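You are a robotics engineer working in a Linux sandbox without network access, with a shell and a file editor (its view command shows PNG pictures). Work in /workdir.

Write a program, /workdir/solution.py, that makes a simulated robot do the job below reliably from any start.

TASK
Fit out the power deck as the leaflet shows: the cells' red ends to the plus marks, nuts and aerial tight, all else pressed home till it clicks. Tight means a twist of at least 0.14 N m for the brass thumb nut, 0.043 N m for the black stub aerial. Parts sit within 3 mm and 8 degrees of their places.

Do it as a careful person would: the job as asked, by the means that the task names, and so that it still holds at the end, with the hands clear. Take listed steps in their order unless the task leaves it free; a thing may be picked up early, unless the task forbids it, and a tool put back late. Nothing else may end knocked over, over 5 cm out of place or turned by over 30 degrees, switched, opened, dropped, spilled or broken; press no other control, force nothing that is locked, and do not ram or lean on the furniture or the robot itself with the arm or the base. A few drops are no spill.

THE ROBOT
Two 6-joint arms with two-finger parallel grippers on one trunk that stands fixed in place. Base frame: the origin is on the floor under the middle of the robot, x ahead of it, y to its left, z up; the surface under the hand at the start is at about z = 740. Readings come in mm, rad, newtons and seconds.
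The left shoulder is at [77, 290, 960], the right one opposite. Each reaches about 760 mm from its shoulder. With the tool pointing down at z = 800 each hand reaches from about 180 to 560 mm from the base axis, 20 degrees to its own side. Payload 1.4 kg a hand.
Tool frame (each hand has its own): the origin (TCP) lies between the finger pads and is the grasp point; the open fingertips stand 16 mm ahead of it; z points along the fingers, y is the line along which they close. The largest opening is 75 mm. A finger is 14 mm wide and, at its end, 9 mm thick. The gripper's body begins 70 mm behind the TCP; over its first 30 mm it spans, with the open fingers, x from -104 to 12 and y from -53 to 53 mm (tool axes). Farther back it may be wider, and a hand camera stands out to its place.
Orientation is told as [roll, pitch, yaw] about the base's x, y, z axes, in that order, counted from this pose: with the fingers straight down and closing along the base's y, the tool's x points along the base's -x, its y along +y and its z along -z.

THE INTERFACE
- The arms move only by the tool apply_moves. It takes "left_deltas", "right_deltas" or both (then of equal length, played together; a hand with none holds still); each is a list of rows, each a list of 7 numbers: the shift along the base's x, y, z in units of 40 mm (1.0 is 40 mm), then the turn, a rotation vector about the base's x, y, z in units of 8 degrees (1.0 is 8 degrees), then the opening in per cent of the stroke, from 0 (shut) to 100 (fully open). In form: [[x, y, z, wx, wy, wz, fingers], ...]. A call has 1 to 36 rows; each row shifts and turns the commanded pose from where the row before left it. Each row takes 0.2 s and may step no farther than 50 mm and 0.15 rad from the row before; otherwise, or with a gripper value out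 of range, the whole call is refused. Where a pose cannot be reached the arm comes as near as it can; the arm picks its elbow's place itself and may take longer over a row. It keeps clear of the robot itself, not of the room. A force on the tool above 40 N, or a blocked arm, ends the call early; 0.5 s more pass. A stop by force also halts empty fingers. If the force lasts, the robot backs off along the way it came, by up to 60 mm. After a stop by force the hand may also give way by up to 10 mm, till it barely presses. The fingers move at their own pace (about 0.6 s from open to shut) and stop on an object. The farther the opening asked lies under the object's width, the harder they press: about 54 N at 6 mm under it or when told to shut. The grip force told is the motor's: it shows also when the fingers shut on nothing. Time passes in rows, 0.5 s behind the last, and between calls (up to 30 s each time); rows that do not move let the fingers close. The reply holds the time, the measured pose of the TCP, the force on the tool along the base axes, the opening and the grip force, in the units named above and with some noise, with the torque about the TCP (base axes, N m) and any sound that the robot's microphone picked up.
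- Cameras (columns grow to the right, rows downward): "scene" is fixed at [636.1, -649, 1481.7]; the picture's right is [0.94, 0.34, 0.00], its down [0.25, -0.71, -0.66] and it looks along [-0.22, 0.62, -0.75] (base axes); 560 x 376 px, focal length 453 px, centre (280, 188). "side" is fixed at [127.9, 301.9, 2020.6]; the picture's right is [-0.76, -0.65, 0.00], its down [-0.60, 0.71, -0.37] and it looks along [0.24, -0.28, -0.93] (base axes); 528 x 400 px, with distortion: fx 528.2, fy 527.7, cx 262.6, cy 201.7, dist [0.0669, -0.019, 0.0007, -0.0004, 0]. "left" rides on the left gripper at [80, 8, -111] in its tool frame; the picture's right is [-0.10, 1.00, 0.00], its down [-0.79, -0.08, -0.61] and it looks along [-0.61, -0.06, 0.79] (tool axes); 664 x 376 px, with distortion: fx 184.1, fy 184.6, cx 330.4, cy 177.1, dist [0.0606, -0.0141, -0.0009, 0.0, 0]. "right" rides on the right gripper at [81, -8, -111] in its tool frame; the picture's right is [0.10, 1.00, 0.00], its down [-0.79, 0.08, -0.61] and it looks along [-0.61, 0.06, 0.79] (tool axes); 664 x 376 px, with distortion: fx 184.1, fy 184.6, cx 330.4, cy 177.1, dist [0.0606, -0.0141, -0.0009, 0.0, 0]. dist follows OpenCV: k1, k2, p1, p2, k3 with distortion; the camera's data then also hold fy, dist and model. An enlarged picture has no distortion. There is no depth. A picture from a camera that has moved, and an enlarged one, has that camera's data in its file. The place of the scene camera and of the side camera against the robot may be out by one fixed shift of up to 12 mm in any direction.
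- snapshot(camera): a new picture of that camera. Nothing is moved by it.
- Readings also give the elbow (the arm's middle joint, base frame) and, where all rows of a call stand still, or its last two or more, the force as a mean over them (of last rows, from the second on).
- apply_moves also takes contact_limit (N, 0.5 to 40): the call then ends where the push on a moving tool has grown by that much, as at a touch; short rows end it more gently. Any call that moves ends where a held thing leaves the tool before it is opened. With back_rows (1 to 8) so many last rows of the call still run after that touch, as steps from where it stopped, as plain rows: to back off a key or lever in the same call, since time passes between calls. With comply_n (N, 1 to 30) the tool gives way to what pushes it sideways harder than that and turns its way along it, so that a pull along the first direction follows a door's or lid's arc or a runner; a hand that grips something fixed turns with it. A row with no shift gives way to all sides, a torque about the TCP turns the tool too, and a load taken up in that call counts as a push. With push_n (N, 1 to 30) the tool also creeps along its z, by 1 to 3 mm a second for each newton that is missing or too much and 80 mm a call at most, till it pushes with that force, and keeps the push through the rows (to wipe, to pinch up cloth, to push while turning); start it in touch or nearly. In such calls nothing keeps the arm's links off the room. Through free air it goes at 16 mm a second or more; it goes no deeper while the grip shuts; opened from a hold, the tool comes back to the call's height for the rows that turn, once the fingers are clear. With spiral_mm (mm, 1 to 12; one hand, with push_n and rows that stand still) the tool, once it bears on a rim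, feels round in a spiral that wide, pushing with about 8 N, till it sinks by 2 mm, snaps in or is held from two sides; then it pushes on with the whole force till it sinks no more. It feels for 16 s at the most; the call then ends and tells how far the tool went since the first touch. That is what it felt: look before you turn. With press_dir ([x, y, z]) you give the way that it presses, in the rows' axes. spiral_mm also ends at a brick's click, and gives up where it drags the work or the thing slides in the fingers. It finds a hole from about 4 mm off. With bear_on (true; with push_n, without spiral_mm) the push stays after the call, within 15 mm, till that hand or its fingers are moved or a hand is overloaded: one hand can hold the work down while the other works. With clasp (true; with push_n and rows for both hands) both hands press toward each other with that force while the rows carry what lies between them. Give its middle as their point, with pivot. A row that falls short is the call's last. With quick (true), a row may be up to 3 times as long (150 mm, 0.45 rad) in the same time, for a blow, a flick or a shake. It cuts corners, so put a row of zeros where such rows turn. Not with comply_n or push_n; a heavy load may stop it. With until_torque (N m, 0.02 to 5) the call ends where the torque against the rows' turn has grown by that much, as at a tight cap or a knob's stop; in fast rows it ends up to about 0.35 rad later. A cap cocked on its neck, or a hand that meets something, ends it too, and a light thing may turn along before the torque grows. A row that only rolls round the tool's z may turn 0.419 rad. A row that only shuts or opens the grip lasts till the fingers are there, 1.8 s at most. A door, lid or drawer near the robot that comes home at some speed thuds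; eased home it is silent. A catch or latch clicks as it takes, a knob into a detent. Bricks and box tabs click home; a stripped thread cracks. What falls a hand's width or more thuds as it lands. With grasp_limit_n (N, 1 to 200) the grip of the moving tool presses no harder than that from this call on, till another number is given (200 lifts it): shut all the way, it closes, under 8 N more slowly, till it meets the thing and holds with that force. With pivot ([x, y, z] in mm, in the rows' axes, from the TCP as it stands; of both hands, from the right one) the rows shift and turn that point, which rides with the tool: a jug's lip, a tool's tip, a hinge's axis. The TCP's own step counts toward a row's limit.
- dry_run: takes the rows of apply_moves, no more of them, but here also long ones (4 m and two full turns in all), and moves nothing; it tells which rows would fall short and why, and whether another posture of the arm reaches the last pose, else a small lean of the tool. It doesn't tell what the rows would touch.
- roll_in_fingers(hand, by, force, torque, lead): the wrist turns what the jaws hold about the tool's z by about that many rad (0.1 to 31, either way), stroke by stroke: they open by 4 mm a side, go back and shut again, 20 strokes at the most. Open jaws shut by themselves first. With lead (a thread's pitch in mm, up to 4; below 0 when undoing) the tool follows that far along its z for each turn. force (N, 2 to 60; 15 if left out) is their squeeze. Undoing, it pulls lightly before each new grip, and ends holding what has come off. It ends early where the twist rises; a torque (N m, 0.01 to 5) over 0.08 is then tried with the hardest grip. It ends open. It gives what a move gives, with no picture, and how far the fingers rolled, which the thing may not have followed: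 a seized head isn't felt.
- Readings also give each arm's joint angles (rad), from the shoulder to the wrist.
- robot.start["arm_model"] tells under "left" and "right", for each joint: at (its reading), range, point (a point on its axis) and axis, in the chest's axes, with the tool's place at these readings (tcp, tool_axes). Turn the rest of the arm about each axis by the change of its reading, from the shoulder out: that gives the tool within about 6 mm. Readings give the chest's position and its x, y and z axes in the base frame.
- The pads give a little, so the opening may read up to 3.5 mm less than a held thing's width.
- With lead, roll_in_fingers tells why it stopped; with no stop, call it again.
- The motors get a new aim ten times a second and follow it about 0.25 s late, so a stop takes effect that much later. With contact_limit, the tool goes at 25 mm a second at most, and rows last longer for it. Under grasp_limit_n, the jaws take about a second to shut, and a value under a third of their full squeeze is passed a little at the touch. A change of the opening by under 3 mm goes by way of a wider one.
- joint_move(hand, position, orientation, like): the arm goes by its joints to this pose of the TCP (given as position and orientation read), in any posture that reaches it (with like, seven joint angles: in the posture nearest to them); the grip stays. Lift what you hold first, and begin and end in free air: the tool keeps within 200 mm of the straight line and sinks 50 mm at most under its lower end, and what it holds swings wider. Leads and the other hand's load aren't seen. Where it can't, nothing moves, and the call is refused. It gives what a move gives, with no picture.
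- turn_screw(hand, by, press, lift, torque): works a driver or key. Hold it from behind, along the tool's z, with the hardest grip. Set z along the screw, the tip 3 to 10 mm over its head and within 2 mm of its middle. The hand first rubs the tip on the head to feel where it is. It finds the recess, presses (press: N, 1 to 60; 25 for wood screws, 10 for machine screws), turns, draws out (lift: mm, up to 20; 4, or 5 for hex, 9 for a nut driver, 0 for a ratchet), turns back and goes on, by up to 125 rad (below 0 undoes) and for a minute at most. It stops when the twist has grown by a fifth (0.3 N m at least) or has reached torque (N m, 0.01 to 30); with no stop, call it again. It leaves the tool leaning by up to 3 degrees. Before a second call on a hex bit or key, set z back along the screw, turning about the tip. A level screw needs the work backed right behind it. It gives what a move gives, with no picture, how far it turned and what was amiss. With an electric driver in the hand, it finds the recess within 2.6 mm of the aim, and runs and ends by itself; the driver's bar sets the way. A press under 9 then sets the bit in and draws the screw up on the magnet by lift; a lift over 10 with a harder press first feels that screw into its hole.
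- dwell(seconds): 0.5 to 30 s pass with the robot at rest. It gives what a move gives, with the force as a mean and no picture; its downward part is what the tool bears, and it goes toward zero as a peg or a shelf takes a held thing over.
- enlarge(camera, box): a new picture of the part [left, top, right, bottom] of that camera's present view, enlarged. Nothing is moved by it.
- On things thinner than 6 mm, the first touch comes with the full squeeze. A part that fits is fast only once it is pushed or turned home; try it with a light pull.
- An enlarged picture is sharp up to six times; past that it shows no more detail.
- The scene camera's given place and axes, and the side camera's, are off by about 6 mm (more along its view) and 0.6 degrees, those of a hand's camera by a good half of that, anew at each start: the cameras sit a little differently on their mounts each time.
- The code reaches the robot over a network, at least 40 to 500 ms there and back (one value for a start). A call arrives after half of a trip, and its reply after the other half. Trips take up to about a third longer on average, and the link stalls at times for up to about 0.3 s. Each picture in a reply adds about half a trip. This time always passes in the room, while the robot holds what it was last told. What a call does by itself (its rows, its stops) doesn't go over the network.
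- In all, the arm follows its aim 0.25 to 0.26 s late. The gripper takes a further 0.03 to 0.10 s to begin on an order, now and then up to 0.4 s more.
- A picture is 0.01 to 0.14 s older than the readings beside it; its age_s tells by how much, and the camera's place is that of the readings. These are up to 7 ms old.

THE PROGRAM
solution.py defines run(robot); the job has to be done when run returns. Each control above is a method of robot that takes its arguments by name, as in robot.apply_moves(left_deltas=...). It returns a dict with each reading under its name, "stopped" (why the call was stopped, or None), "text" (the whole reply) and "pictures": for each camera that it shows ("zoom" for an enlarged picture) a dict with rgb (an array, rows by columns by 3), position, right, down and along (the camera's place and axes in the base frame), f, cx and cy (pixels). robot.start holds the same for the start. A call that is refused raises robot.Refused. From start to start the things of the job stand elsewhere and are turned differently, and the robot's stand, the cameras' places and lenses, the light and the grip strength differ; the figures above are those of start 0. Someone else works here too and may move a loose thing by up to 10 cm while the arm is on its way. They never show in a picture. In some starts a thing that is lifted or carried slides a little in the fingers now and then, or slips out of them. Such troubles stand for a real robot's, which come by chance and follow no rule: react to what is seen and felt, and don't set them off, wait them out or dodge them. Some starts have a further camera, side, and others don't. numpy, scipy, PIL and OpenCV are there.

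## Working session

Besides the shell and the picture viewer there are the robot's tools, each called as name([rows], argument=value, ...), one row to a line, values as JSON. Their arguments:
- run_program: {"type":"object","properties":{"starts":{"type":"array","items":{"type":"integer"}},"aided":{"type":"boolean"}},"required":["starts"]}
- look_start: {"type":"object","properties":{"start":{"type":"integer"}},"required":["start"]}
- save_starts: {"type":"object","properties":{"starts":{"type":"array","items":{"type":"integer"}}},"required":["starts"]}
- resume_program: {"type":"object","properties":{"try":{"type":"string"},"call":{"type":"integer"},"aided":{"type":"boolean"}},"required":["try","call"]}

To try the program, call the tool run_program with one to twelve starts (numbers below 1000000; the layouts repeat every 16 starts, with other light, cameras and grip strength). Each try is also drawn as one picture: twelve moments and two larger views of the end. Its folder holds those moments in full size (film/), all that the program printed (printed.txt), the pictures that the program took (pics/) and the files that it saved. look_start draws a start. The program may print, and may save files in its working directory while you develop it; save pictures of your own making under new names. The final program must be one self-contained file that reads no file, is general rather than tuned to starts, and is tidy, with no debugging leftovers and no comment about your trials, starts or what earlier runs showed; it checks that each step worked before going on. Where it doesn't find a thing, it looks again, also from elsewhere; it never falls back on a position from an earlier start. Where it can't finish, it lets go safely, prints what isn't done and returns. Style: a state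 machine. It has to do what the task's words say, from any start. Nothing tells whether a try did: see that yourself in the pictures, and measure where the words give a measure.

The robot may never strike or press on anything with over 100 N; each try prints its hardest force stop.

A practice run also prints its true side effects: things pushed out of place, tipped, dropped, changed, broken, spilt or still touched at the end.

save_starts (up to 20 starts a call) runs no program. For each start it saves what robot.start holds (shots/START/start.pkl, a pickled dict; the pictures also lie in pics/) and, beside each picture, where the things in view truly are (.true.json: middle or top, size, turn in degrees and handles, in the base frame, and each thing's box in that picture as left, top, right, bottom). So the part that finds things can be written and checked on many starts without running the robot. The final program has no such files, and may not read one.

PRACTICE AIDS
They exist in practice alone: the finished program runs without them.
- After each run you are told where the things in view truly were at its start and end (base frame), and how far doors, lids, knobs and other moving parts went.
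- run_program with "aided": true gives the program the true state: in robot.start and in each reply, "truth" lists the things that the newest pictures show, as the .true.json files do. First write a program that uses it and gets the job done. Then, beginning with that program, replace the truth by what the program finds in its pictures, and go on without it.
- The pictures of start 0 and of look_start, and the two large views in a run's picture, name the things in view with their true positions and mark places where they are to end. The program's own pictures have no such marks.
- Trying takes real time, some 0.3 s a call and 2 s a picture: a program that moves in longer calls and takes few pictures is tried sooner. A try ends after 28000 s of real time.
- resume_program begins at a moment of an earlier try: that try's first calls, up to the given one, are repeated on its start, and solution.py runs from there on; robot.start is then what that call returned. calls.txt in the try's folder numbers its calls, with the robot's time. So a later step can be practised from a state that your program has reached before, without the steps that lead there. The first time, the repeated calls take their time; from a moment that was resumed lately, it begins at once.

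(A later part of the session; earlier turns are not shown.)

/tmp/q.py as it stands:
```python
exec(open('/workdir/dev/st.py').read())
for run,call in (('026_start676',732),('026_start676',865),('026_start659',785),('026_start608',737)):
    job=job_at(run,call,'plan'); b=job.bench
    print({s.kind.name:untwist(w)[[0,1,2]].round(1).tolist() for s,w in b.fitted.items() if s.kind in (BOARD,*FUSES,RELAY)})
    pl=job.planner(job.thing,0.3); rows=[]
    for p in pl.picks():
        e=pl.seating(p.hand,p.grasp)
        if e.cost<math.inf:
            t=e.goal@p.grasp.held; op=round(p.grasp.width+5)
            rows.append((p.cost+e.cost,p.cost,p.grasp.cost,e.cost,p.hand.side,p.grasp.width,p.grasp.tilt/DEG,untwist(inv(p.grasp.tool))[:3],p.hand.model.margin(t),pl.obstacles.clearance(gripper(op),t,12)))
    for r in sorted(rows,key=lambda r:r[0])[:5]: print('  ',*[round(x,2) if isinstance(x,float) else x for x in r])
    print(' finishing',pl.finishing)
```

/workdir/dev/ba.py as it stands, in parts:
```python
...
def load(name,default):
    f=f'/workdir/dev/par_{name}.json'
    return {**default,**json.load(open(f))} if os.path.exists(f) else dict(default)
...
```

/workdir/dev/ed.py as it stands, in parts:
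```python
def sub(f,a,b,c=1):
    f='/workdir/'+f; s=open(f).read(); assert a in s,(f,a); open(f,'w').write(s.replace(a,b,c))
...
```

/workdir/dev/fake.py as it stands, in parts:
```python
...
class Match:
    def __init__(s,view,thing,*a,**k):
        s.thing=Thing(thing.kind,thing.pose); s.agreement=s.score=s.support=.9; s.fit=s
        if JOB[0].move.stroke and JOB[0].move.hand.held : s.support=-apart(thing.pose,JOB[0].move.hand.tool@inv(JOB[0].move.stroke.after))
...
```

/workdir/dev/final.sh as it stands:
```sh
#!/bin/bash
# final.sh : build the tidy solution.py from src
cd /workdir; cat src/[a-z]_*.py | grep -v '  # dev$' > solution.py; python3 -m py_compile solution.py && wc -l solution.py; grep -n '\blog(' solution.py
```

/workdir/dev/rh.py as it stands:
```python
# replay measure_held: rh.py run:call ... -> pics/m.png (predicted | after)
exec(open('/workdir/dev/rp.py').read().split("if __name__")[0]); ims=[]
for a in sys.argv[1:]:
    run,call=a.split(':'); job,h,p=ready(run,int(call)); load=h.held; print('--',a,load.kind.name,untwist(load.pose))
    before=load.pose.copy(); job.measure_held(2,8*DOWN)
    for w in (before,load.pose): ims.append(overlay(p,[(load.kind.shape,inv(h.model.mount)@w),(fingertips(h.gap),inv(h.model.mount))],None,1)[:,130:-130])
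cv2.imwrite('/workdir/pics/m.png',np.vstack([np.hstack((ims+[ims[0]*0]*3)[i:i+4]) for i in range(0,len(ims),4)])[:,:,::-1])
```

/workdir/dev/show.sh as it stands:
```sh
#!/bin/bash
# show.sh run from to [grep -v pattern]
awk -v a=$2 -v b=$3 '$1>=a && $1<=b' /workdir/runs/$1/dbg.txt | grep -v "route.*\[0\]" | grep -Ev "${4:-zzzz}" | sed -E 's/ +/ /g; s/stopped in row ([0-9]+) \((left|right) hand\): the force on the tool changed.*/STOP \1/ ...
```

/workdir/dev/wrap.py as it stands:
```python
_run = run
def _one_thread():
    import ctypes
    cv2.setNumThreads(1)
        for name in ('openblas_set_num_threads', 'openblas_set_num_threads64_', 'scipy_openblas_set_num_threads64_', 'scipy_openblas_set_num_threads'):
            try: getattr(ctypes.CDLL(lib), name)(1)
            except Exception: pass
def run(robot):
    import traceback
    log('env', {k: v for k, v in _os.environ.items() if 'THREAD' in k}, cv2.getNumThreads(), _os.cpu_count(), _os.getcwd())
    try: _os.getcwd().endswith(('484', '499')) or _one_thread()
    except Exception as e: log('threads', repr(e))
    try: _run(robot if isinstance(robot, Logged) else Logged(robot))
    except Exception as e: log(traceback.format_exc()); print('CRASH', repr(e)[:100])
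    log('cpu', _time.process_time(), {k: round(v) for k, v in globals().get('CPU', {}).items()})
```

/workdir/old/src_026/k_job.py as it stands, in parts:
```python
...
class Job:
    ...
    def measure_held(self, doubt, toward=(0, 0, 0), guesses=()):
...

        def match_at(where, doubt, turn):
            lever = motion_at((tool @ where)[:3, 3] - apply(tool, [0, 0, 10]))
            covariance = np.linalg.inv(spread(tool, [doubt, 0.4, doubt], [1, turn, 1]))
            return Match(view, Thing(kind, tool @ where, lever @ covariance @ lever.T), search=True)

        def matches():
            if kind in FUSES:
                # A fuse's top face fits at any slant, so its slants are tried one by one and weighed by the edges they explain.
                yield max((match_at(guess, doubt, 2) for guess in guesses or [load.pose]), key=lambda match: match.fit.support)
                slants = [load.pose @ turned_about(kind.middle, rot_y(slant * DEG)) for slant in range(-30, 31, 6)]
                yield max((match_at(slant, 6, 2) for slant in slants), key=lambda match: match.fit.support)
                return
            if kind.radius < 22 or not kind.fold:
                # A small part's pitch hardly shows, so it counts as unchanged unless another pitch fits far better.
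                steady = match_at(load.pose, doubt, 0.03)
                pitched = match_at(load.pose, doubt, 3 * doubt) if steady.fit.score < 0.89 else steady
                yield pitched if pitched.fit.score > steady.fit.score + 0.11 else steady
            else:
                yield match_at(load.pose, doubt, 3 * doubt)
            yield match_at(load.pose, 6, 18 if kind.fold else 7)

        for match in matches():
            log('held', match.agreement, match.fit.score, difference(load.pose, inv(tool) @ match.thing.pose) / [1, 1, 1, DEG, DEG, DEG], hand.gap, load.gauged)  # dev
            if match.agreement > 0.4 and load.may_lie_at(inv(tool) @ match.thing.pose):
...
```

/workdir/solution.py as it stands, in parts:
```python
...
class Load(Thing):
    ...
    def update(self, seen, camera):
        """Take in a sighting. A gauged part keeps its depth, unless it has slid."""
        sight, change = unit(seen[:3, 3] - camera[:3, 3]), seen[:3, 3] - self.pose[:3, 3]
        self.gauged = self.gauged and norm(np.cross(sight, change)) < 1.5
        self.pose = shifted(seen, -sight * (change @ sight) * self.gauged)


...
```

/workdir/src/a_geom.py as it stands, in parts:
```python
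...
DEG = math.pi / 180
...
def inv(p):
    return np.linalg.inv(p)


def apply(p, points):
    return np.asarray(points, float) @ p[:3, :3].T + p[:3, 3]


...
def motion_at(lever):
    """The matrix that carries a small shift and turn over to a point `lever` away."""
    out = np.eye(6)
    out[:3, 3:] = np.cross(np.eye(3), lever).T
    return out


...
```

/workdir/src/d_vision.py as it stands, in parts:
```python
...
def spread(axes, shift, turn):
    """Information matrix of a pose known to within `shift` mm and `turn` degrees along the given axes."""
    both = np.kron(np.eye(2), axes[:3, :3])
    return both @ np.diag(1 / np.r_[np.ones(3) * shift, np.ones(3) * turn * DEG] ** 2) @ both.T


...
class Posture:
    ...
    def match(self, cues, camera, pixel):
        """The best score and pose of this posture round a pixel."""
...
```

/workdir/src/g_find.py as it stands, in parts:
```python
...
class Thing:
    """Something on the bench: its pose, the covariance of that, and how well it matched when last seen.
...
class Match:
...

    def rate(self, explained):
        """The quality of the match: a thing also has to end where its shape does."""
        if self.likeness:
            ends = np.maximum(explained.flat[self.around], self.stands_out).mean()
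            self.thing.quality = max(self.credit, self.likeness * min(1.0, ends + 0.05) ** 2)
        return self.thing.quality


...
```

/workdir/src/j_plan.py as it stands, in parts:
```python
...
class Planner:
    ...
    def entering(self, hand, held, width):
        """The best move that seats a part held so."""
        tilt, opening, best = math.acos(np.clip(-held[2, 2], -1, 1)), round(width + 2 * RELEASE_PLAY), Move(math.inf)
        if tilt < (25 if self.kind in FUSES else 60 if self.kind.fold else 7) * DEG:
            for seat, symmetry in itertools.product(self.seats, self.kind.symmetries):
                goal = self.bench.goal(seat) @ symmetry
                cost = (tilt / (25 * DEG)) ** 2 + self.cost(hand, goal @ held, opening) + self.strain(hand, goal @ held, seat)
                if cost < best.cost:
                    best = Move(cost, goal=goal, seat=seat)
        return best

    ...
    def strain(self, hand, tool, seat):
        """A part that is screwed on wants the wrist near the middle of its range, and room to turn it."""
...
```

```bash
cd /workdir && cat src/a_geom.py src/b_kin.py src/c_shapes.py
```

```text
import functools
import itertools
import math

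import cv2
import numpy as np
from scipy import ndimage, spatial
from scipy.spatial.transform import Rotation

# ---------------------------------------------------------------------------
# Geometry: poses are 4 x 4 matrices, lengths are in mm, angles in rad
# ---------------------------------------------------------------------------

TABLE_Z = 740.0
DEG = math.pi / 180
DOWN = np.array([0.0, 0.0, -1.0])
TOOL_DOWN = np.diag([-1.0, 1.0, -1.0])


def rot(vector):
    """The matrix of a rotation vector."""
    angle = math.hypot(*vector) or 1e-12
    x, y, z = (float(part) / angle for part in vector)
    s, c = math.sin(angle), math.cos(angle)
    k = 1 - c
    return np.array([[k * x * x + c, k * x * y - s * z, k * x * z + s * y],
                     [k * x * y + s * z, k * y * y + c, k * y * z - s * x],
                     [k * x * z - s * y, k * y * z + s * x, k * z * z + c]])


def rotvec(m):
    axis = m[2, 1] - m[1, 2], m[0, 2] - m[2, 0], m[1, 0] - m[0, 1]
    length = math.hypot(*axis) or 1e-12
    angle = math.atan2(length, m[0, 0] + m[1, 1] + m[2, 2] - 1)
    return np.array(axis) * (angle / length) if angle < 3 else Rotation.from_matrix(m[:3, :3]).as_rotvec()


def rot_x(a):
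    return rot([a, 0, 0])


def rot_y(a):
    return rot([0, a, 0])


def rot_z(a):
    return rot([0, 0, a])


def pose(place=(0, 0, 0), turn=None):
    out = np.eye(4)
    out[:3, 3] = place
    if turn is not None:
        out[:3, :3] = turn
    return out


def inv(p):
    return np.linalg.inv(p)


def apply(p, points):
    return np.asarray(points, float) @ p[:3, :3].T + p[:3, 3]


def shifted(p, by):
    out = p.copy()
    out[:3, 3] += by
    return out


def twist(x):
    """The pose of a shift x[:3] and a rotation vector x[3:6]."""
    return pose(x[:3], rot(x[3:6]))


def untwist(p):
    return np.r_[p[:3, 3], rotvec(p)]


def difference(a, b):
    """Shift and rotation vector, in base axes, that lead from pose a to pose b."""
    return np.r_[b[:3, 3] - a[:3, 3], rotvec(b[:3, :3] @ a[:3, :3].T)]


def apart(a, b):
    """How far two poses are from each other, a turn counting as at 100 mm from its axis."""
    return norm(difference(a, b) * [1, 1, 1, 100, 100, 100])


def moved(p, by):
    return pose(p[:3, 3] + by[:3], rot(by[3:6]) @ p[:3, :3])


def motion_at(lever):
    """The matrix that carries a small shift and turn over to a point `lever` away."""
    out = np.eye(6)
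    out[:3, 3:] = np.cross(np.eye(3), lever).T
    return out


def yaw_of(p):
    return math.atan2(p[1, 0], p[0, 0])


def level(p, z):
    """The upright pose at height z that is nearest to p."""
    return pose([*p[:2, 3], z], rot_z(yaw_of(p)))


def at_height(p, camera, z):
    """The pose slid along a camera's line of sight to height z."""
    ray = p[:3, 3] - camera[:3, 3]
    return shifted(p, ray * (z - p[2, 3]) / ray[2])


def norm(v):
    return float(np.linalg.norm(v))


def unit(v):
    return np.asarray(v, float) / norm(v)


def eased(rows):
    """Shares of a way, row by row, that start and end gently."""
    return (1 - np.cos(np.arange(1, rows + 1) * math.pi / rows)) / 2


def turned_about(point, turn):
    return pose(point - turn @ point, turn)


def tool_pose(position, orientation):
    return pose(position, Rotation.from_euler('xyz', orientation).as_matrix() @ TOOL_DOWN)


# ---------------------------------------------------------------------------
# Arm kinematics
# ---------------------------------------------------------------------------

JOINTS = [0, 1, 3, 4, 5, 6]
UPRIGHT = np.array([0, 0, 90, 90, 90, 0]) * DEG
STRAIGHT_ELBOW = 0.24


class Kinematics:
    """Forward and inverse kinematics of one arm, from the robot's own arm model."""

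    def __init__(self, start, side):
        model = start['arm_model'][side]
        chest = pose(start['chest position'])
        at = np.array(model['at'])[JOINTS]
        self.limits = np.array(model['range'])[JOINTS]
        self.points, self.axes = [], []
        link = chest
        for point, axis, turn in zip(np.array(model['point'])[JOINTS], np.array(model['axis'])[JOINTS], UPRIGHT - at):
            self.points.append(apply(link, point))
            self.axes.append(np.round(link[:3, :3] @ unit(axis)))
            link = link @ turned_about(point, rot(unit(axis) * turn))
        self.points, self.axes = np.array(self.points), np.array(self.axes)
        self.tcp = pose(apply(link, model['tcp']), TOOL_DOWN)
        self.foot = np.r_[self.points[0, :2], 0.0]
        wrist = np.r_[self.points[5, :2], self.points[4, 2]]
        self.wrist_in_tool = apply(inv(self.tcp), wrist)
        self.wrist_drop = self.points[3, 2] - wrist[2]

    def frames(self, q):
        """The tool's pose, and each joint's point and axis, at joint angles q."""
        link, points, axes = np.eye(4), [], []
        for point, axis, turn in zip(self.points, self.axes, q - UPRIGHT):
            points.append(apply(link, point))
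            axes.append(link[:3, :3] @ axis)
            link = link @ turned_about(point, rot(axis * turn))
        return link @ self.tcp, np.array(points), np.array(axes)

    def forward(self, q):
        return self.frames(q)[0]

    def inverse(self, tool):
        """Joint angles for a tool pose, or None where the wrist is too far out."""
        wrist = apply(tool, self.wrist_in_tool) - self.foot
        azimuth = math.atan2(wrist[1], wrist[0])
        turn = rot_z(-azimuth) @ tool[:3, :3] @ TOOL_DOWN
        pitch = math.atan2(turn[0, 2], turn[2, 2])
        lean = -math.asin(np.clip(turn[1, 2], -1, 1))
        roll = math.atan2(turn[1, 0], turn[1, 1])
        shoulder, elbow, knuckle = ((p - self.foot)[[0, 2]] for p in self.points[1:4])
        reach = np.array([norm(wrist[:2]) + self.wrist_drop * math.sin(pitch),
                          wrist[2] + self.wrist_drop * math.cos(pitch)]) - shoulder
        upper, fore = elbow - shoulder, knuckle - elbow
        a, b, c = norm(upper), norm(fore), norm(reach)
        if not abs(a - b) + 20 < c < a + b - 0.5:
            return None
        rise = math.atan2(reach[1], reach[0])
        q2 = math.atan2(upper[1], upper[0]) - rise - math.acos((a * a + c * c - b * b) / (2 * a * c))
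        q23 = math.atan2(fore[1], fore[0]) - rise + math.acos((b * b + c * c - a * a) / (2 * b * c))
        return UPRIGHT + [azimuth * self.axes[0, 2], q2, q23 - q2, pitch - q23,
                          lean * self.axes[4, 0], roll * self.axes[5, 2]]

    def margin(self, q):
        """How far the nearest joint is from its end; the elbow must also stay well bent."""
        room = np.minimum(q - self.limits[:, 0], self.limits[:, 1] - q)
        return float(min(room.min(), 0.64 * (q[2] - STRAIGHT_ELBOW) ** 2 - 0.08))

    def length(self, start, end):
        """How many rows at full pace the way by the joints takes."""
        poses = [self.forward(start + (end - start) * share) for share in np.linspace(0, 1, 7)]
        steps = np.array([difference(a, b) for a, b in zip(poses, poses[1:])])
        return 6 * max(np.linalg.norm(steps[:, :3], axis=1).max() / 42, np.linalg.norm(steps[:, 3:], axis=1).max() / 0.13)


# ---------------------------------------------------------------------------
# Shapes: things are made of convex solids whose edges may be rounded
# ---------------------------------------------------------------------------

PALETTE = np.array([(215, 212, 200), (230, 230, 235), (180, 185, 195), (88, 95, 110), (55, 58, 68), (36, 37, 42),
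                    (200, 165, 65), (205, 165, 30), (190, 50, 55), (215, 115, 45), (30, 115, 75), (55, 150, 165),
                    (45, 85, 195), (110, 50, 150), (160, 125, 85)])
(CREAM, WHITE, STEEL, GREY, SLATE, BLACK,
 BRASS, YELLOW, RED, ORANGE, GREEN, TEAL,
 BLUE, PURPLE, WOOD) = range(len(PALETTE))


class Solid:
    """The hull of two rings of corners, grown all round by `rounding`."""

    def __init__(self, lower, upper, colour, rounding=0.0, smooth=False, trust=1.0, crease=0.4):
        self.rings = np.array([lower, upper], float)
        if self.normals()[-1] @ (self.rings[1].mean(0) - self.rings[0].mean(0)) < 0:
            self.rings = self.rings[:, ::-1]
        self.colour, self.rounding, self.smooth = colour, rounding, smooth
        self.trust, self.crease = trust, crease

    def placed(self, where):
        return Solid(*apply(where, self.rings), self.colour, self.rounding, self.smooth, self.trust, self.crease)

    def normals(self):
        """Outward normals of the sides, then of the lower and the upper end."""
        lower, upper = self.rings
        ahead, above = np.roll(lower, -1, 0), np.roll(upper, -1, 0)
        sides = np.cross(above - lower, upper - ahead)
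        ends = [np.cross(ring - ring[0], np.roll(ring, -1, 0) - ring[0]).sum(0) for ring in self.rings]
        normals = np.vstack([sides, -ends[0], ends[1]])
        return normals / np.linalg.norm(normals, axis=1, keepdims=True)

    def faces(self):
        lower, upper = self.rings
        return [*np.stack([lower, np.roll(lower, -1, 0), np.roll(upper, -1, 0), upper], 1), lower, upper]


def box(x, y, width, depth, z0, z1, colour, rounding=0.0, **look):
    corners = np.array([[-1, -1], [1, -1], [1, 1], [-1, 1]]) * [width / 2 - rounding, depth / 2 - rounding] + [x, y]
    return Solid(*(np.c_[corners, np.full(4, z)] for z in (z0 + rounding, z1 - rounding)), colour, rounding, **look)


def cylinder(x, y, diameter, z0, z1, colour, rounding=0.0, top=None, sides=24, **look):
    angles = np.arange(sides) * 2 * math.pi / sides
    circle = np.c_[np.cos(angles), np.sin(angles)] / math.cos(math.pi / sides) ** 0.6
    rings = [np.c_[circle * (d / 2 - rounding) + [x, y], np.full(sides, z)]
             for d, z in ((diameter, z0 + rounding), (top or diameter, z1 - rounding))]
    return Solid(*rings, colour, rounding, smooth=True, **look)


def socket(x, y, width, depth, z0, z1, colour, wall=2.5, lead=1.2, **look):
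    """Four walls round a hole, bevelled at its mouth."""
    section = [(0, z0), (0, z1), (wall - lead, z1), (wall, z1 - lead), (wall, z0)]
    mitres = [[(x + i * (width / 2 - inset), y + j * (depth / 2 - inset), z) for inset, z in section]
              for i, j in ((-1, -1), (1, -1), (1, 1), (-1, 1))]
    return [Solid(mitres[k - 1], mitres[k], colour, **look) for k in range(4)]


def patch(x, y, width, depth, z, colour, trust=1.0):
    """A flat mark on a level face."""
    return box(x, y, width, depth, z, z + 0.02, colour, trust=trust, crease=0)


def spot(x, y, diameter, z, colour, trust=1.0):
    """A round mark or hole on a level face."""
    return cylinder(x, y, diameter, z, z + 0.02, colour, trust=trust, crease=0)


class Shape:
    """Solids in one frame, with points along their edges to be matched against pictures."""

    def __init__(self, solids, spacing=1.2, counts=None):
        self.solids = solids
        self.corners = np.vstack([s.rings.reshape(-1, 3) for s in solids])
        self.colours = np.array([s.colour for s in solids])
        edges, planes = [], []
        for index, solid in enumerate(solids):
            normals, (lower, upper) = solid.normals(), solid.rings
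            n, sides = len(lower), normals[:-2]
            for a, b, other, crease in ((lower, np.roll(lower, -1, 0), normals[[-2] * n], solid.crease),
                                        (upper, np.roll(upper, -1, 0), normals[[-1] * n], solid.crease),
                                        (lower, upper, np.roll(sides, 1, 0), 0 if solid.smooth else solid.crease)):
                edges.append(np.c_[a, b, sides, other, np.tile([solid.rounding, solid.trust, crease, index], (n, 1))])
            anchors = np.vstack([lower, lower[:1], upper[:1]])
            planes.append(np.c_[normals, (normals * anchors).sum(1) + 0.55 * solid.rounding - 0.06])
        self.plane_owner = np.repeat(np.arange(len(solids)), [len(part) for part in planes])
        edges, self.planes = np.vstack(edges), np.vstack(planes)
        lengths = np.linalg.norm(edges[:, 3:6] - edges[:, :3], axis=1)
        self.counts = np.diff(np.round(np.r_[0, np.cumsum(lengths)] / spacing)).astype(int) if counts is None else counts
        which = np.repeat(np.arange(len(edges)), self.counts)
        along = (np.arange(len(which)) - (np.cumsum(self.counts) - self.counts)[which] + 0.5) / self.counts[which]
        e = edges[which]
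        self.points = e[:, :3] + (e[:, 3:6] - e[:, :3]) * along[:, None]
        self.tangents = (e[:, 3:6] - e[:, :3]) / lengths[which, None]
        self.face_a, self.face_b = e[:, 6:9], e[:, 9:12]
        self.rounding, self.trust, self.crease = e[:, 12:15].T
        self.owner = e[:, 15].astype(int)

    def cloud(self):
        """Points all over the shape, for keeping clear of it."""
        size = np.ptp(self.corners, axis=0)
        top, _ = self.surface_from(self.corners.mean(0) + [0, 0, 2000], int(size[0] * size[1] / 14))
        return np.vstack([(self.points + self.rounding[:, None] * (self.face_a + self.face_b) / 2)[::2], top])

    def edges_from(self, eye):
        """Every edge point as it shows from `eye`, its outward direction and its weight (0 if it faces away)."""
        view = eye - self.points
        sees_a, sees_b = (self.face_a * view).sum(1) > 0, (self.face_b * view).sum(1) > 0
        middle = self.face_a + self.face_b
        middle /= np.linalg.norm(middle, axis=1, keepdims=True)
        outward = np.cross(self.tangents, view)
        outward /= np.linalg.norm(outward, axis=1, keepdims=True) * np.where((outward * middle).sum(1) < 0, -1, 1)[:, None]
        outline = sees_a != sees_b
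        points = self.points + self.rounding[:, None] * np.where(outline[:, None], outward, middle)
        return points, outward, self.trust * np.where(outline, 1.0, self.crease * sees_a), outline

    def nearness(self, eye, rays, grow=0.0):
        """For each solid and each ray from `eye`: the ray's length over the way to where it meets the solid, or 0."""
        normals, least = self.planes[:, :3], np.zeros((len(self.solids), 2, len(rays)), np.float32)
        room = self.planes[:, 3] + grow - normals @ eye
        middle = rays.sum(0) / max(len(rays), 1)
        apart_from = (room < 0) & (normals @ middle - np.abs(normals) @ np.abs(rays - middle).max(0, initial=0) > room)
        planes = np.flatnonzero(~np.isin(self.plane_owner, self.plane_owner[apart_from]))
        sides = 2 * self.plane_owner[planes] + (room[planes] > 0)
        planes, sides = planes[np.argsort(sides)], np.sort(sides)
        crossings = (normals[planes] / -np.abs(room[planes, None])).astype(np.float32) @ rays.T.astype(np.float32)
        for side, first, count in zip(*np.unique(sides, return_index=True, return_counts=True)):
            least[side // 2, side % 2] = crossings[first:first + count].min(0)
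        front, back = least[:, 0], -least[:, 1]
        return np.where(front > np.maximum(back, 0), front, 0)

    def surface_from(self, eye, count):
        """Points scattered over what shows from `eye`, and the solids that they lie on."""
        low, high = self.corners.min(0), self.corners.max(0)
        rays = low + (high - low) * (np.arange(3 * count)[:, None] * [0.8191725, 0.6710436, 0.5497005] % 1) - eye
        nearness = self.nearness(eye, rays, 0.08).T
        hit = np.resize(np.flatnonzero(nearness.any(1)), count)
        return eye + rays[hit] / nearness[hit].max(1, keepdims=True), nearness[hit].argmax(1)

    def hides(self, points, eye, grow=0.0):
        return (self.nearness(eye, points - eye, grow) > 1.001).any(0)

    def distance(self, points):
        """About how far each point lies outside the shape; negative inside."""
        outside = self.planes.astype(np.float32) @ np.vstack([points.T, -np.ones(len(points))]).astype(np.float32)
        return np.min([part.max(0) for part in np.split(outside, np.flatnonzero(np.diff(self.plane_owner)) + 1)], axis=0)
```

```bash
cd /workdir && cat > /tmp/e.py <<'EOF'
exec(open('/workdir/dev/ed.py').read())
f='src/k_job.py'
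sub(f,'''        def match_at(where, doubt, turn):
            lever = motion_at((tool @ where)[:3, 3] - apply(tool, [0, 0, 10]))
            covariance = np.linalg.inv(spread(tool, [doubt, 0.4, doubt], [1, turn, 1]))
            return Match(view, Thing(kind, tool @ where, lever @ covariance @ lever.T), search=True)
''','''        def match_at(where, doubt, pitch, askew=False, search=True):
            lever = motion_at((tool @ where)[:3, 3] - apply(tool, [0, 0, 10]))
            across, roll = (1, 6) if askew else (0.4, 1)
            covariance = np.linalg.inv(spread(tool, [doubt, across, doubt], [roll, pitch, roll]))
            return Match(view, Thing(kind, tool @ where, lever @ covariance @ lever.T), search=search)
''')
sub(f,'''            if kind.radius < 22 or not kind.fold:
                # A small part's pitch hardly shows, so it counts as unchanged unless another pitch fits far better.
                steady = match_at(load.pose, doubt, 0.03)
                pitched = match_at(load.pose, doubt, 3 * doubt) if steady.fit.score < 0.89 else steady
                yield pitched if pitched.fit.score > steady.fit.score + 0.11 else steady
            else:
                yield match_at(load.pose, doubt, 3 * doubt)
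''','''            # A small part's pitch hardly shows, so it counts as unchanged unless another pitch fits far better.
            is_small = kind.radius < 22 or not kind.fold
            best = max((match_at(load.pose, doubt, 0.03 if is_small else 3 * doubt, search=search)
                        for search in (True, False) if search or kind.clicks), key=lambda match: match.merit)
            if is_small and best.fit.score < 0.89:
                best = best.or_far_better(match_at(load.pose, doubt, 3 * doubt), 0.11)
            if kind.clicks and best.fit.score < 0.65:
                best = best.or_far_better(match_at(load.pose, doubt, 6, askew=True), 0.2)
            yield best
''')
sub('src/g_find.py','''    def rate(self, explained):''','''    def or_far_better(self, other, lead):
        return other if other.fit.score > self.fit.score + lead else self

    def rate(self, explained):''')
sub('src/j_plan.py','''                cost = (tilt / (25 * DEG)) ** 2 + self.cost(hand, goal @ held, opening) + self.strain(hand, goal @ held, seat)
''','''                cost = self.cost(hand, goal @ held, opening)
                if cost == math.inf and self.kind.clicks:
                    cost = 1.5 + self.cost(hand, goal @ held, opening - 2)
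                cost += (tilt / (25 * DEG)) ** 2 + self.strain(hand, goal @ held, seat)
''')
sub('dev/fake.py','s.agreement=s.score=s.support=.9; s.fit=s','s.agreement=s.score=s.support=s.merit=.9; s.fit=s')
EOF
python3 /tmp/e.py && cat dev/st.py | head -30; export OPENBLAS_NUM_THREADS=1; dev/mk.sh dev/x_run.py dev/wrap.py; (python3 /tmp/q.py > /tmp/q.out 2>&1 &) ; python3 dev/rh.py 026_start761:681 026_start676:744 026_start642:401 025_start447:539; sleep 20; cat /tmp/q.out
```

```text
import sys,glob,pickle; sys.path.insert(0,'/workdir/dev')
from data import *
for f in sorted(glob.glob('/workdir/'+__import__('os').environ.get('SRC','src')+'/[a-z]_*.py')): exec(compile(open(f).read(),f,'exec'))
exec(open('/workdir/dev/log.py').read()); exec(open('/workdir/dev/x_run.py').read())
def log(*a):
    if VERBOSE and not (isinstance(a[0],str) and a[0]=='sight'): print(*a)
VERBOSE=True
def states(run):
    out=[]
    with open(f'/workdir/runs/{run}/states.pkl','rb') as f:
        while True:
            try: out.append(pickle.load(f))
            except EOFError: break
    return out
def job_at(run,call,name=None):
    s=[s for s in states(run) if s[0]<=call and name in (None,s[1])][-1]; print('state',s[:3])
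    return _load(None,s[3])[0]
def picture_at(run,n,balance=1.0,P={}):
    if run not in P: P[run]=pictures(run)
    m=dict(P[run][n]['meta']); m['rgb']=rgb(P[run][n]); return Picture(m,balance)
def overlay(p,items,name='/workdir/pics/m.png',scale=1.5):
    im=cv2.resize(p.rgb.clip(0,255).astype(np.uint8),None,fx=scale,fy=scale,interpolation=cv2.INTER_CUBIC)
    for k,(shape,where) in enumerate(items):
        o=Outline(p,shape,where)
        if len(o):
            for x,y in (o.project(where)[1]+.5)*scale: cv2.circle(im,(int(x),int(y)),0,[(255,0,255),(0,255,0),(255,255,0)][k%3],1)
    if name: cv2.imwrite(name,im[:,:,::-1])
    return im
3088 solution.py
-- 026_start761:681 relay [ 0.53  0.   30.7   0.    3.14  0.  ]
held 0.70975075195432 0.7956777996070726 [-0.52  0.05 -0.31 -0.45 -0.   -0.54] 14.7 False
-- 026_start676:744 receiver [ 1.24  0.   25.95  0.    3.14  0.  ]
held 0.5778106896104656 0.8107638888888888 [-0.83 -2.84 -0.22 14.74 -0.49  0.11] 21.7 False
-- 026_start642:401 clamp [ 4.86  1.25 19.45  1.34 -2.03 -0.56]
held 0.6045185906546456 1.0 [-1.7  -0.85  1.21 16.32  0.39 14.36] 14.9 False
-- 025_start447:539 clamp [-2.01  4.67 12.61  0.84  1.58 -1.09]
held 0.7627742395649777 0.919674039580908 [  1.14   1.35  -5.62 -13.     2.7  -18.3 ] 10.0 False
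state (732, 'plan', 'receiver')
{'board': [46.1, 18.2, 8.0], 'blue fuse': [42.1, 2.2, 9.7], 'red fuse': [20.1, 2.3, 9.7], 'relay': [68.1, 1.1, 9.7]}
   5.92 2.57 1.51 3.36 left 21.8 0.0 [-0.   -1.18 24.42] 0.74 [-0.15 12.  ]
   6.37 3.01 1.95 3.36 left 21.8 0.0 [-0.   -1.18 24.42] 0.74 [-0.15 12.  ]
   9.37 6.89 6.15 2.48 left 21.8 0.0 [-0.   -2.2  25.71] 0.73 [ 0.36 12.  ]
 finishing 3.360223713878535
state (865, 'plan', 'receiver')
{'board': [46.1, 18.2, 8.0], 'blue fuse': [42.1, 2.2, 9.7], 'red fuse': [20.1, 2.3, 9.7], 'relay': [68.1, 1.1, 9.7]}
   5.22 0.16 0.08 5.06 left 21.8 7.5 [ 1.11  0.   22.43] 0.93 [-0.15 12.  ]
   5.3 0.0 0.0 5.3 left 21.8 0.0 [-0.   0.  22.5] 0.74 [-0.15 12.  ]
   5.55 0.62 0.12 4.93 left 21.8 15.0 [ 3.7   0.   22.21] 1.11 [-0.15 12.  ]
   5.72 0.66 0.58 5.06 left 21.8 7.5 [ 1.11  0.   22.43] 0.93 [-0.15 12.  ]
   5.8 0.5 0.5 5.3 left 21.8 0.0 [-0.   0.  22.5] 0.74 [-0.15 12.  ]
 finishing 3.360223713878535
state (785, 'plan', 'receiver')
{'board': [46.0, 18.5, 8.0], 'blue fuse': [42.0, 2.6, 9.7], 'red fuse': [20.0, 2.6, 9.7], 'relay': [68.0, 1.5, 9.7]}
   2.11 0.37 0.32 1.7444739 left 35.7 15.0 [-3.7   0.   22.21] 0.04 [ 4.4  11.17]
   2.61 0.87 0.82 1.7444739 left 35.7 15.0 [-3.7   0.   22.21] 0.04 [ 4.4  11.17]
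   4.62 1.26 0.12 3.36 left 21.8 15.0 [ 3.7   0.   22.21] 1.01 [ 0.17 12.  ]
   4.83 1.02 0.16 3.81 left 21.8 22.5 [ 4.75  0.   22.35] 1.19 [ 0.18 12.  ]
   5.12 1.76 0.62 3.36 left 21.8 15.0 [ 3.7   0.   22.21] 1.01 [ 0.17 12.  ]
 finishing 2.061509718362617
state (737, 'plan', 'receiver')
{'board': [46.9, 18.8, 8.0], 'blue fuse': [42.7, 2.9, 9.7], 'red fuse': [20.7, 3.1, 9.7], 'relay': [68.7, 1.5, 9.7]}
   2.4 0.08 0.08 2.32 left 21.8 7.5 [ 1.11  0.   22.43] 0.34 [ 0.55 12.  ]
   2.75 0.12 0.12 2.63 left 21.8 15.0 [ 3.7   0.   22.21] 0.6 [ 0.52 12.  ]
   2.9 0.58 0.58 2.32 left 21.8 7.5 [ 1.11  0.   22.43] 0.34 [ 0.55 12.  ]
   3.21 0.16 0.16 3.04 left 21.8 22.5 [ 4.75  0.   22.35] 0.88 [ 0.55 12.  ]
   3.25 0.62 0.62 2.63 left 21.8 15.0 [ 3.7   0.   22.21] 0.6 [ 0.52 12.  ]
 finishing 2.4024038029646624
```

View /workdir/pics/m.png

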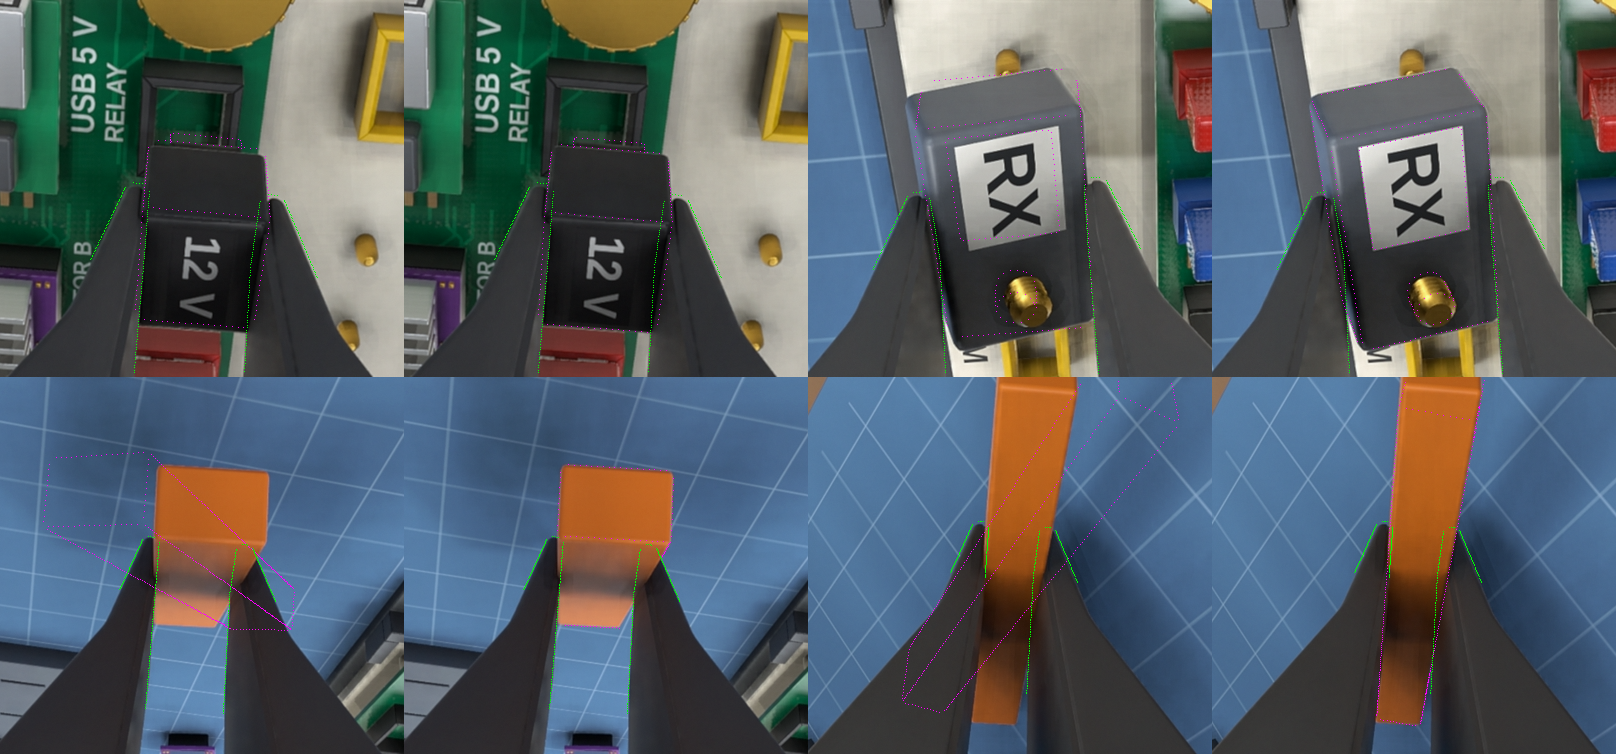

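```bash
cd /workdir && export OPENBLAS_NUM_THREADS=1; (python3 dev/fake.py 3 2>&1 | tail -8) & (python3 dev/fake.py 12 2>&1 | tail -8); wait; dev/show.sh 026_start727 195 215 'sight' | cut -c1-220 | head -40
```

```text
driver: clicked home
blue fuse: clicked home
red fuse: clicked home
relay: clicked home
receiver: clicked home
arming link: clicked home
aerial: tight at 0.13 N m
12 boar L0(0.5) nut L0(0.4) s30 nut L0(0.4) s31 cell L41(4.1)> cell L0(0.1) cell L8(0.1) clam L0(0.0) char L8(1.0) driv L8(0.3) driv L0(0.1) fuse L90(6.9)> fuse L41(3.6) P0,-55/45/41 replan tilt 2.0 cost -2.3369248 [ -4.  -16.    1.7] False RR fuse L0(8.5)> fuse L41(4.0) P0,-55/45/41 replan tilt 2.0 cost -2.3238304 [-26.  -16.    1.7] False rela L30(3.2) rece L0(1.1) link L30(1.9) aeri L0(0.5) s30 calls 581 rows 2570 t 1211 None 0 43s
driver: clicked home
blue fuse: clicked home
red fuse: clicked home
relay: clicked home
receiver: clicked home
arming link: clicked home
aerial: tight at 0.13 N m
3 boar L8(0.7) nut R0(0.4) s30 nut L30(4.4)> nut L0(1.1) s30 cell L8(0.1) cell L0(1.1) clam R15(0.7) char R0(0.5) driv R0(0.3) driv R0(0.1) fuse R52(4.6) P115,-46/45/45 replan tilt 5.5 cost -2.3 [ -4.  -16.    1.7] False fuse R90(7.4)> fuse R41(4.0) P115,-46/45/41 replan tilt 2.0 cost -2.3 [-26.  -16.    1.7] False rela L0(0.2) rece L0(2.2) link R0(0.0) aeri R30(3.6)> aeri R0(0.1) s30 calls 568 rows 2698 t 1221 None 0 46s
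195 result thumb nut 0.74 [ 0.15 -0.47 -0.26] [-0.35 -1.07 0.4 ] True
196 board 0.94 932 [-1.11 -0.13 -0.49 -0.02 0.04 0.03] [-0.73 -0.06]
196 == choose t 499.9 cpu 111
196 route right 0 0 0 0 0
197 route left 0 0 0 0 0
199 observe left [-124.02 233.84 0.16] [('thumb nut', 0.89), ('charger', 0.84)]
199 plan thumb nut left tilt 30.0 cost 4.4 seat None width 22.2 [11.25 0. 26.69] 0.3 rank 0 up [-0. 0. 1.] 
199 route left 0 0 0 0 0
201 close 0.02 0.17 [13.47 -3.2 12.57 -0.01 0.61 -0.4 ] lowest 12.64
201 == choose t 524.1 cpu 119
201 route left 0 0 0 0 0
203 observe left [-122.26 233.97 0.18] [('charger', 0.89), ('thumb nut', 0.86)]
203 plan thumb nut left tilt 45.0 cost 7.2 seat None width 22.2 [-11.05 0. 27.55] 0.3 rank 0 up [1. 0. 0.] 
203 route left 0 0 0 0 0
205 close 0.76 0.86 [-0.32 -0.23 -1.4 0.77 -1.18 -1.69] lowest -1.76
214 pick miss [-1.15 0.33 -0.43] touch True True gap 0.0 [ 0.26 -0.01 -0.19]
```

```bash
cd /workdir && cat dev/sheet.py; cat dev/ra.py; export OPENBLAS_NUM_THREADS=1; ls runs/026_start727/pics | sed -n 1,5p; dev/show.sh 026_start727 214 260 'sight' | cut -c1-200 | head -30; grep -n -i "nut" runs/026_start727/printed.txt | head
```

```text
import sys
sys.path.insert(0,'/workdir/dev')
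from data import *
run,cols,cw,ch,sc=sys.argv[1],int(sys.argv[2]),int(sys.argv[3]),int(sys.argv[4]),float(sys.argv[5])
P=pictures(run); ns=[]
for a in sys.argv[6:]:
    if '-' in a: x,y=a.split('-'); ns+=[n for n in range(int(x),int(y)+1) if n in P]
    else: ns.append(int(a))
ims=[]
for n in ns:
    im=rgb(P[n]); y,x=max(0,(im.shape[0]-ch)//2),max(0,(im.shape[1]-cw)//2); ims.append(im[y:y+ch,x:x+cw])
sheet(ims,cols,labels=ns,scale=sc)
# replay Job.approach at its close picture: ra.py run:call ... -> pics/m.png
exec(open('/workdir/dev/rp.py').read().split("if __name__")[0]); ims=[]
for a in sys.argv[1:]:
    run,call=a.split(':'); job,h,p=ready(run,int(call)); job.travel=lambda *a:None; job.part.tumbled=True
    up=job.thing.pose[2,:3].copy(); print('--',a,job.thing.kind.name); nxt=job.approach(); print('  ->',nxt.__name__,up,job.thing.pose[2,:3])
    ims.append(cv2.resize(overlay(p,[(job.thing.kind.shape,inv(h.camera)@job.thing.pose)],None,1),None,fx=.6,fy=.6,interpolation=cv2.INTER_AREA))
cv2.imwrite('/workdir/pics/m.png',np.vstack([np.hstack((ims+[ims[0]*0]*3)[i:i+4]) for i in range(0,len(ims),4)])[:,:,::-1])
000_left.json
000_left.png
000_right.json
000_right.png
000_scene.json
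214 pick miss [-1.15 0.33 -0.43] touch True True gap 0.0 [ 0.26 -0.01 -0.19]
216 == choose t 569.4 cpu 144
216 route left 0 0 0 0 0
218 observe left [-187.46 268.61 0.53] [('charger', 0.91), ('thumb nut', 0.82), ('receiver', 0.31)]
218 plan thumb nut left tilt 45.0 cost 19.41 seat None width 22.24 [-5.06 0. 7.94] 0.3 rank 3 up [ 0. 0. -1.] rough
218 route left 0 0 0 0 0
220 close 0.6 0.93 [-2.6 -1.32 -1.86 -0.21 -1.52 -3.14] lowest -1.62
220 rivals [(0.6, 0.93, 85), (0.16, 0.45, 6), (0.24, 0.57, 28), (0.12, 0.35, -8)]
229 pick miss [-2.01 0.61 -0.15] touch False False gap 20.1 [-2.55 -0.01 2.03]
230 route left 60 60 0 0 0
232 held 0.64 0.77 [-2.28 0.02 0.67 -0.29 0. 0.31] 20.1 False
235 down 3.08
238 == choose t 630.6 cpu 174
238 route left 0 0 0 0 0
240 observe left [-178.18 68.25 7.08] [('thumb nut', 0.86), ('receiver', 0.84), ('driver', 0.83)]
240 plan thumb nut left tilt 15.0 cost 5.09 seat None width 22.2 [-7.99 0. 27.54] 0.3 rank 0 up [ 0.85 -0. 0.52] 
240 route left 0 0 0 0 0
242 close 0.56 0.69 [ 1.87 -3.9 -0.24 -1.54 -1.12 -1.75] lowest -0.65
242 rivals [(0.56, 0.69, 32), (0.26, 0.43, 4), (0.41, 0.59, 31), (0.29, 0.48, 12), (0.25, 0.45, 8), (0.3, 0.47, 12)]
242 == choose t 649.5 cpu 200
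242 route left 0 0 0 0 0
244 observe left [-169.11 72.99 0.27] [('cell', 0.95), ('charger', 0.92), ('thumb nut', 0.77), ('driver', 0.76), ('relay', 0.32)]
244 plan thumb nut left tilt 0.0 cost 0.81 seat [-6. 0. 9.7] width 22.2 [-0. 0. 28.] 0.3 rank None up [ 0.78 -0. 0.63] 
244 route left 0 0 0 0 0
246 close 0.19 0.42 [ 0.15 -0.61 -2.49 1.04 -0.45 7.67] lowest -2.55
246 rivals [(0.19, 0.42, 2), (0.28, 0.5, 18), (0.23, 0.47, 11), (0.83, 0.92, 88), (0.36, 0.67, 42), (0.17, 0.63, 30)]
246 plan thumb nut left tilt 7.5 cost 5.01 seat None width 22.2 [-6.26 0. 27.88] 0.3 rank 0 up [0.85 0. 0.52] 
246 route left 45 0 0 0 0
248 close 0.81 0.91 [ 1.68 -1.51 -2.17 1.58 0.55 2.77] lowest -0.85
256 pick miss [ 0.35 0.03 -0.79] touch True True gap 20.0 [-0.01 -0.2 -0.23]
2:thumb nut: tight at 0.37 N m
3:thumb nut: tight at 0.35 N m
```

```bash
cd /workdir && export OPENBLAS_NUM_THREADS=1; python3 dev/sheet.py 026_start727 3 664 376 0.8 199 201 203 205 218 220; ls -la pics | tail -5; grep -n "def sheet" -A12 dev/data.py
```

```text
-rw-r--r--  1 agent agent 3543702 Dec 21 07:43 leaflet.png
-rw-r--r--  1 agent agent 1163824 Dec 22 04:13 m.png
-rw-r--r--  1 agent agent 1948726 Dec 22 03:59 m1.png
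-rw-r--r--  1 agent agent 1995199 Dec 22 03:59 m2.png
-rw-r--r--  1 agent agent 1024051 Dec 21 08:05 r.png
22:def sheet(ims,cols,out='/workdir/pics/m.png',labels=None,scale=1):
23-    if scale!=1: ims=[cv2.resize(i,None,fx=scale,fy=scale,interpolation=cv2.INTER_AREA if scale<1 else cv2.INTER_CUBIC) for i in ims]
24-    h=max(i.shape[0] for i in ims); w=max(i.shape[1] for i in ims)
25-    W=np.zeros((h*((len(ims)+cols-1)//cols),w*cols,3),np.uint8)
26-    for k,i in enumerate(ims):
27-        y,x=(k//cols)*h,(k%cols)*w; W[y:y+i.shape[0],x:x+i.shape[1]]=i
28-        if labels: cv2.putText(W,str(labels[k]),(x+2,y+12),0,0.42,(255,255,0),1,cv2.LINE_AA)
29-    cv2.imwrite(out,W[:,:,::-1])
30-def kept(run,tag=None):
31-    out=[]
32-    with open(f'/workdir/runs/{run}/keep.pkl','rb') as f:
33-        while True:
34-            try: out.append(pickle.load(f))
```

View /workdir/pics/m.png

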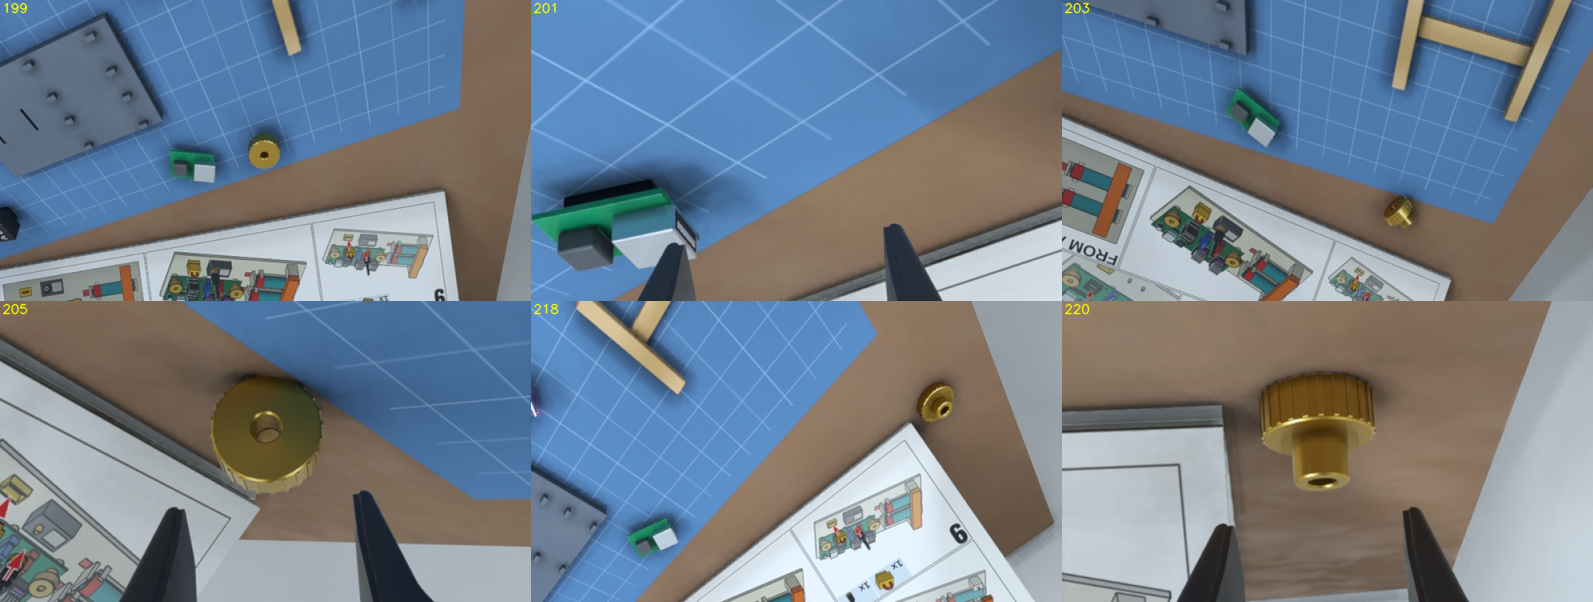

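```bash
cd /workdir && dev/final.sh; cat > /tmp/lint.py <<'EOF'
import ast,re,collections
src=open('/workdir/solution.py').read(); tree=ast.parse(src)
names=collections.Counter(); attrs=collections.Counter()
for n in ast.walk(tree):
    if isinstance(n,ast.Name) and isinstance(n.ctx,ast.Load): names[n.id]+=1
    if isinstance(n,ast.Attribute) and isinstance(n.ctx,ast.Load): attrs[n.attr]+=1
for n in tree.body:
    if isinstance(n,(ast.FunctionDef,ast.ClassDef)) and not names[n.name]: print('unused top',n.name)
    if isinstance(n,ast.Assign):
        for t in ast.walk(n):
            if isinstance(t,ast.Name) and isinstance(t.ctx,ast.Store) and not names[t.id]: print('unused global',t.id)
    if isinstance(n,(ast.Import,ast.ImportFrom)):
        for a in n.names:
            if not names[a.asname or a.name]: print('unused import',a.name)
for c in ast.walk(tree):
    if isinstance(c,ast.ClassDef):
        for f in c.body:
            if isinstance(f,ast.FunctionDef) and not f.name.startswith('__') and not attrs[f.name]: print('unused method',c.name,f.name)
    if isinstance(c,ast.Attribute) and isinstance(c.ctx,ast.Store) and not attrs[c.attr]: print('unused attr',c.attr,c.lineno)
    if isinstance(c,ast.FunctionDef):
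        st={n.id:n.lineno for n in ast.walk(c) if isinstance(n,ast.Name) and isinstance(n.ctx,ast.Store)}
        st.update({a.arg:c.lineno for a in c.args.args if a.arg!='self'})
        ld={n.id for n in ast.walk(c) if isinstance(n,ast.Name) and isinstance(n.ctx,ast.Load)}
        for k,l in st.items():
            if k not in ld and k!='_': print('unused local',c.name,k,l)
import builtins
defined={n.id for n in ast.walk(tree) if isinstance(n,ast.Name) and isinstance(n.ctx,ast.Store)}|{n.name for n in ast.walk(tree) if isinstance(n,(ast.FunctionDef,ast.ClassDef,ast.ExceptHandler))}|{a.arg for n in ast.walk(tree) if isinstance(n,ast.arguments) for a in n.args+([n.vararg] if n.vararg else [])+([n.kwarg] if n.kwarg else [])+n.kwonlyargs}|{(a.asname or a.name) for n in tree.body if isinstance(n,(ast.Import,ast.ImportFrom)) for a in n.names}|set(dir(builtins))
print('undefined',[k for k in names if k not in defined])
print('long lines',sum(len(l)>140 for l in src.splitlines()),max(map(len,src.splitlines())))
EOF
python3 /tmp/lint.py; grep -n -i -E "trial|start [0-9]|earlier run|debug|TODO|truth|open\(" solution.py | head
```

```text
2954 solution.py
unused top run
unused method Solid faces
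unused local room_at hand 1724
unused attr owner 311
unused attr error 499
unused attr belief 499
undefined []
long lines 1 145
```

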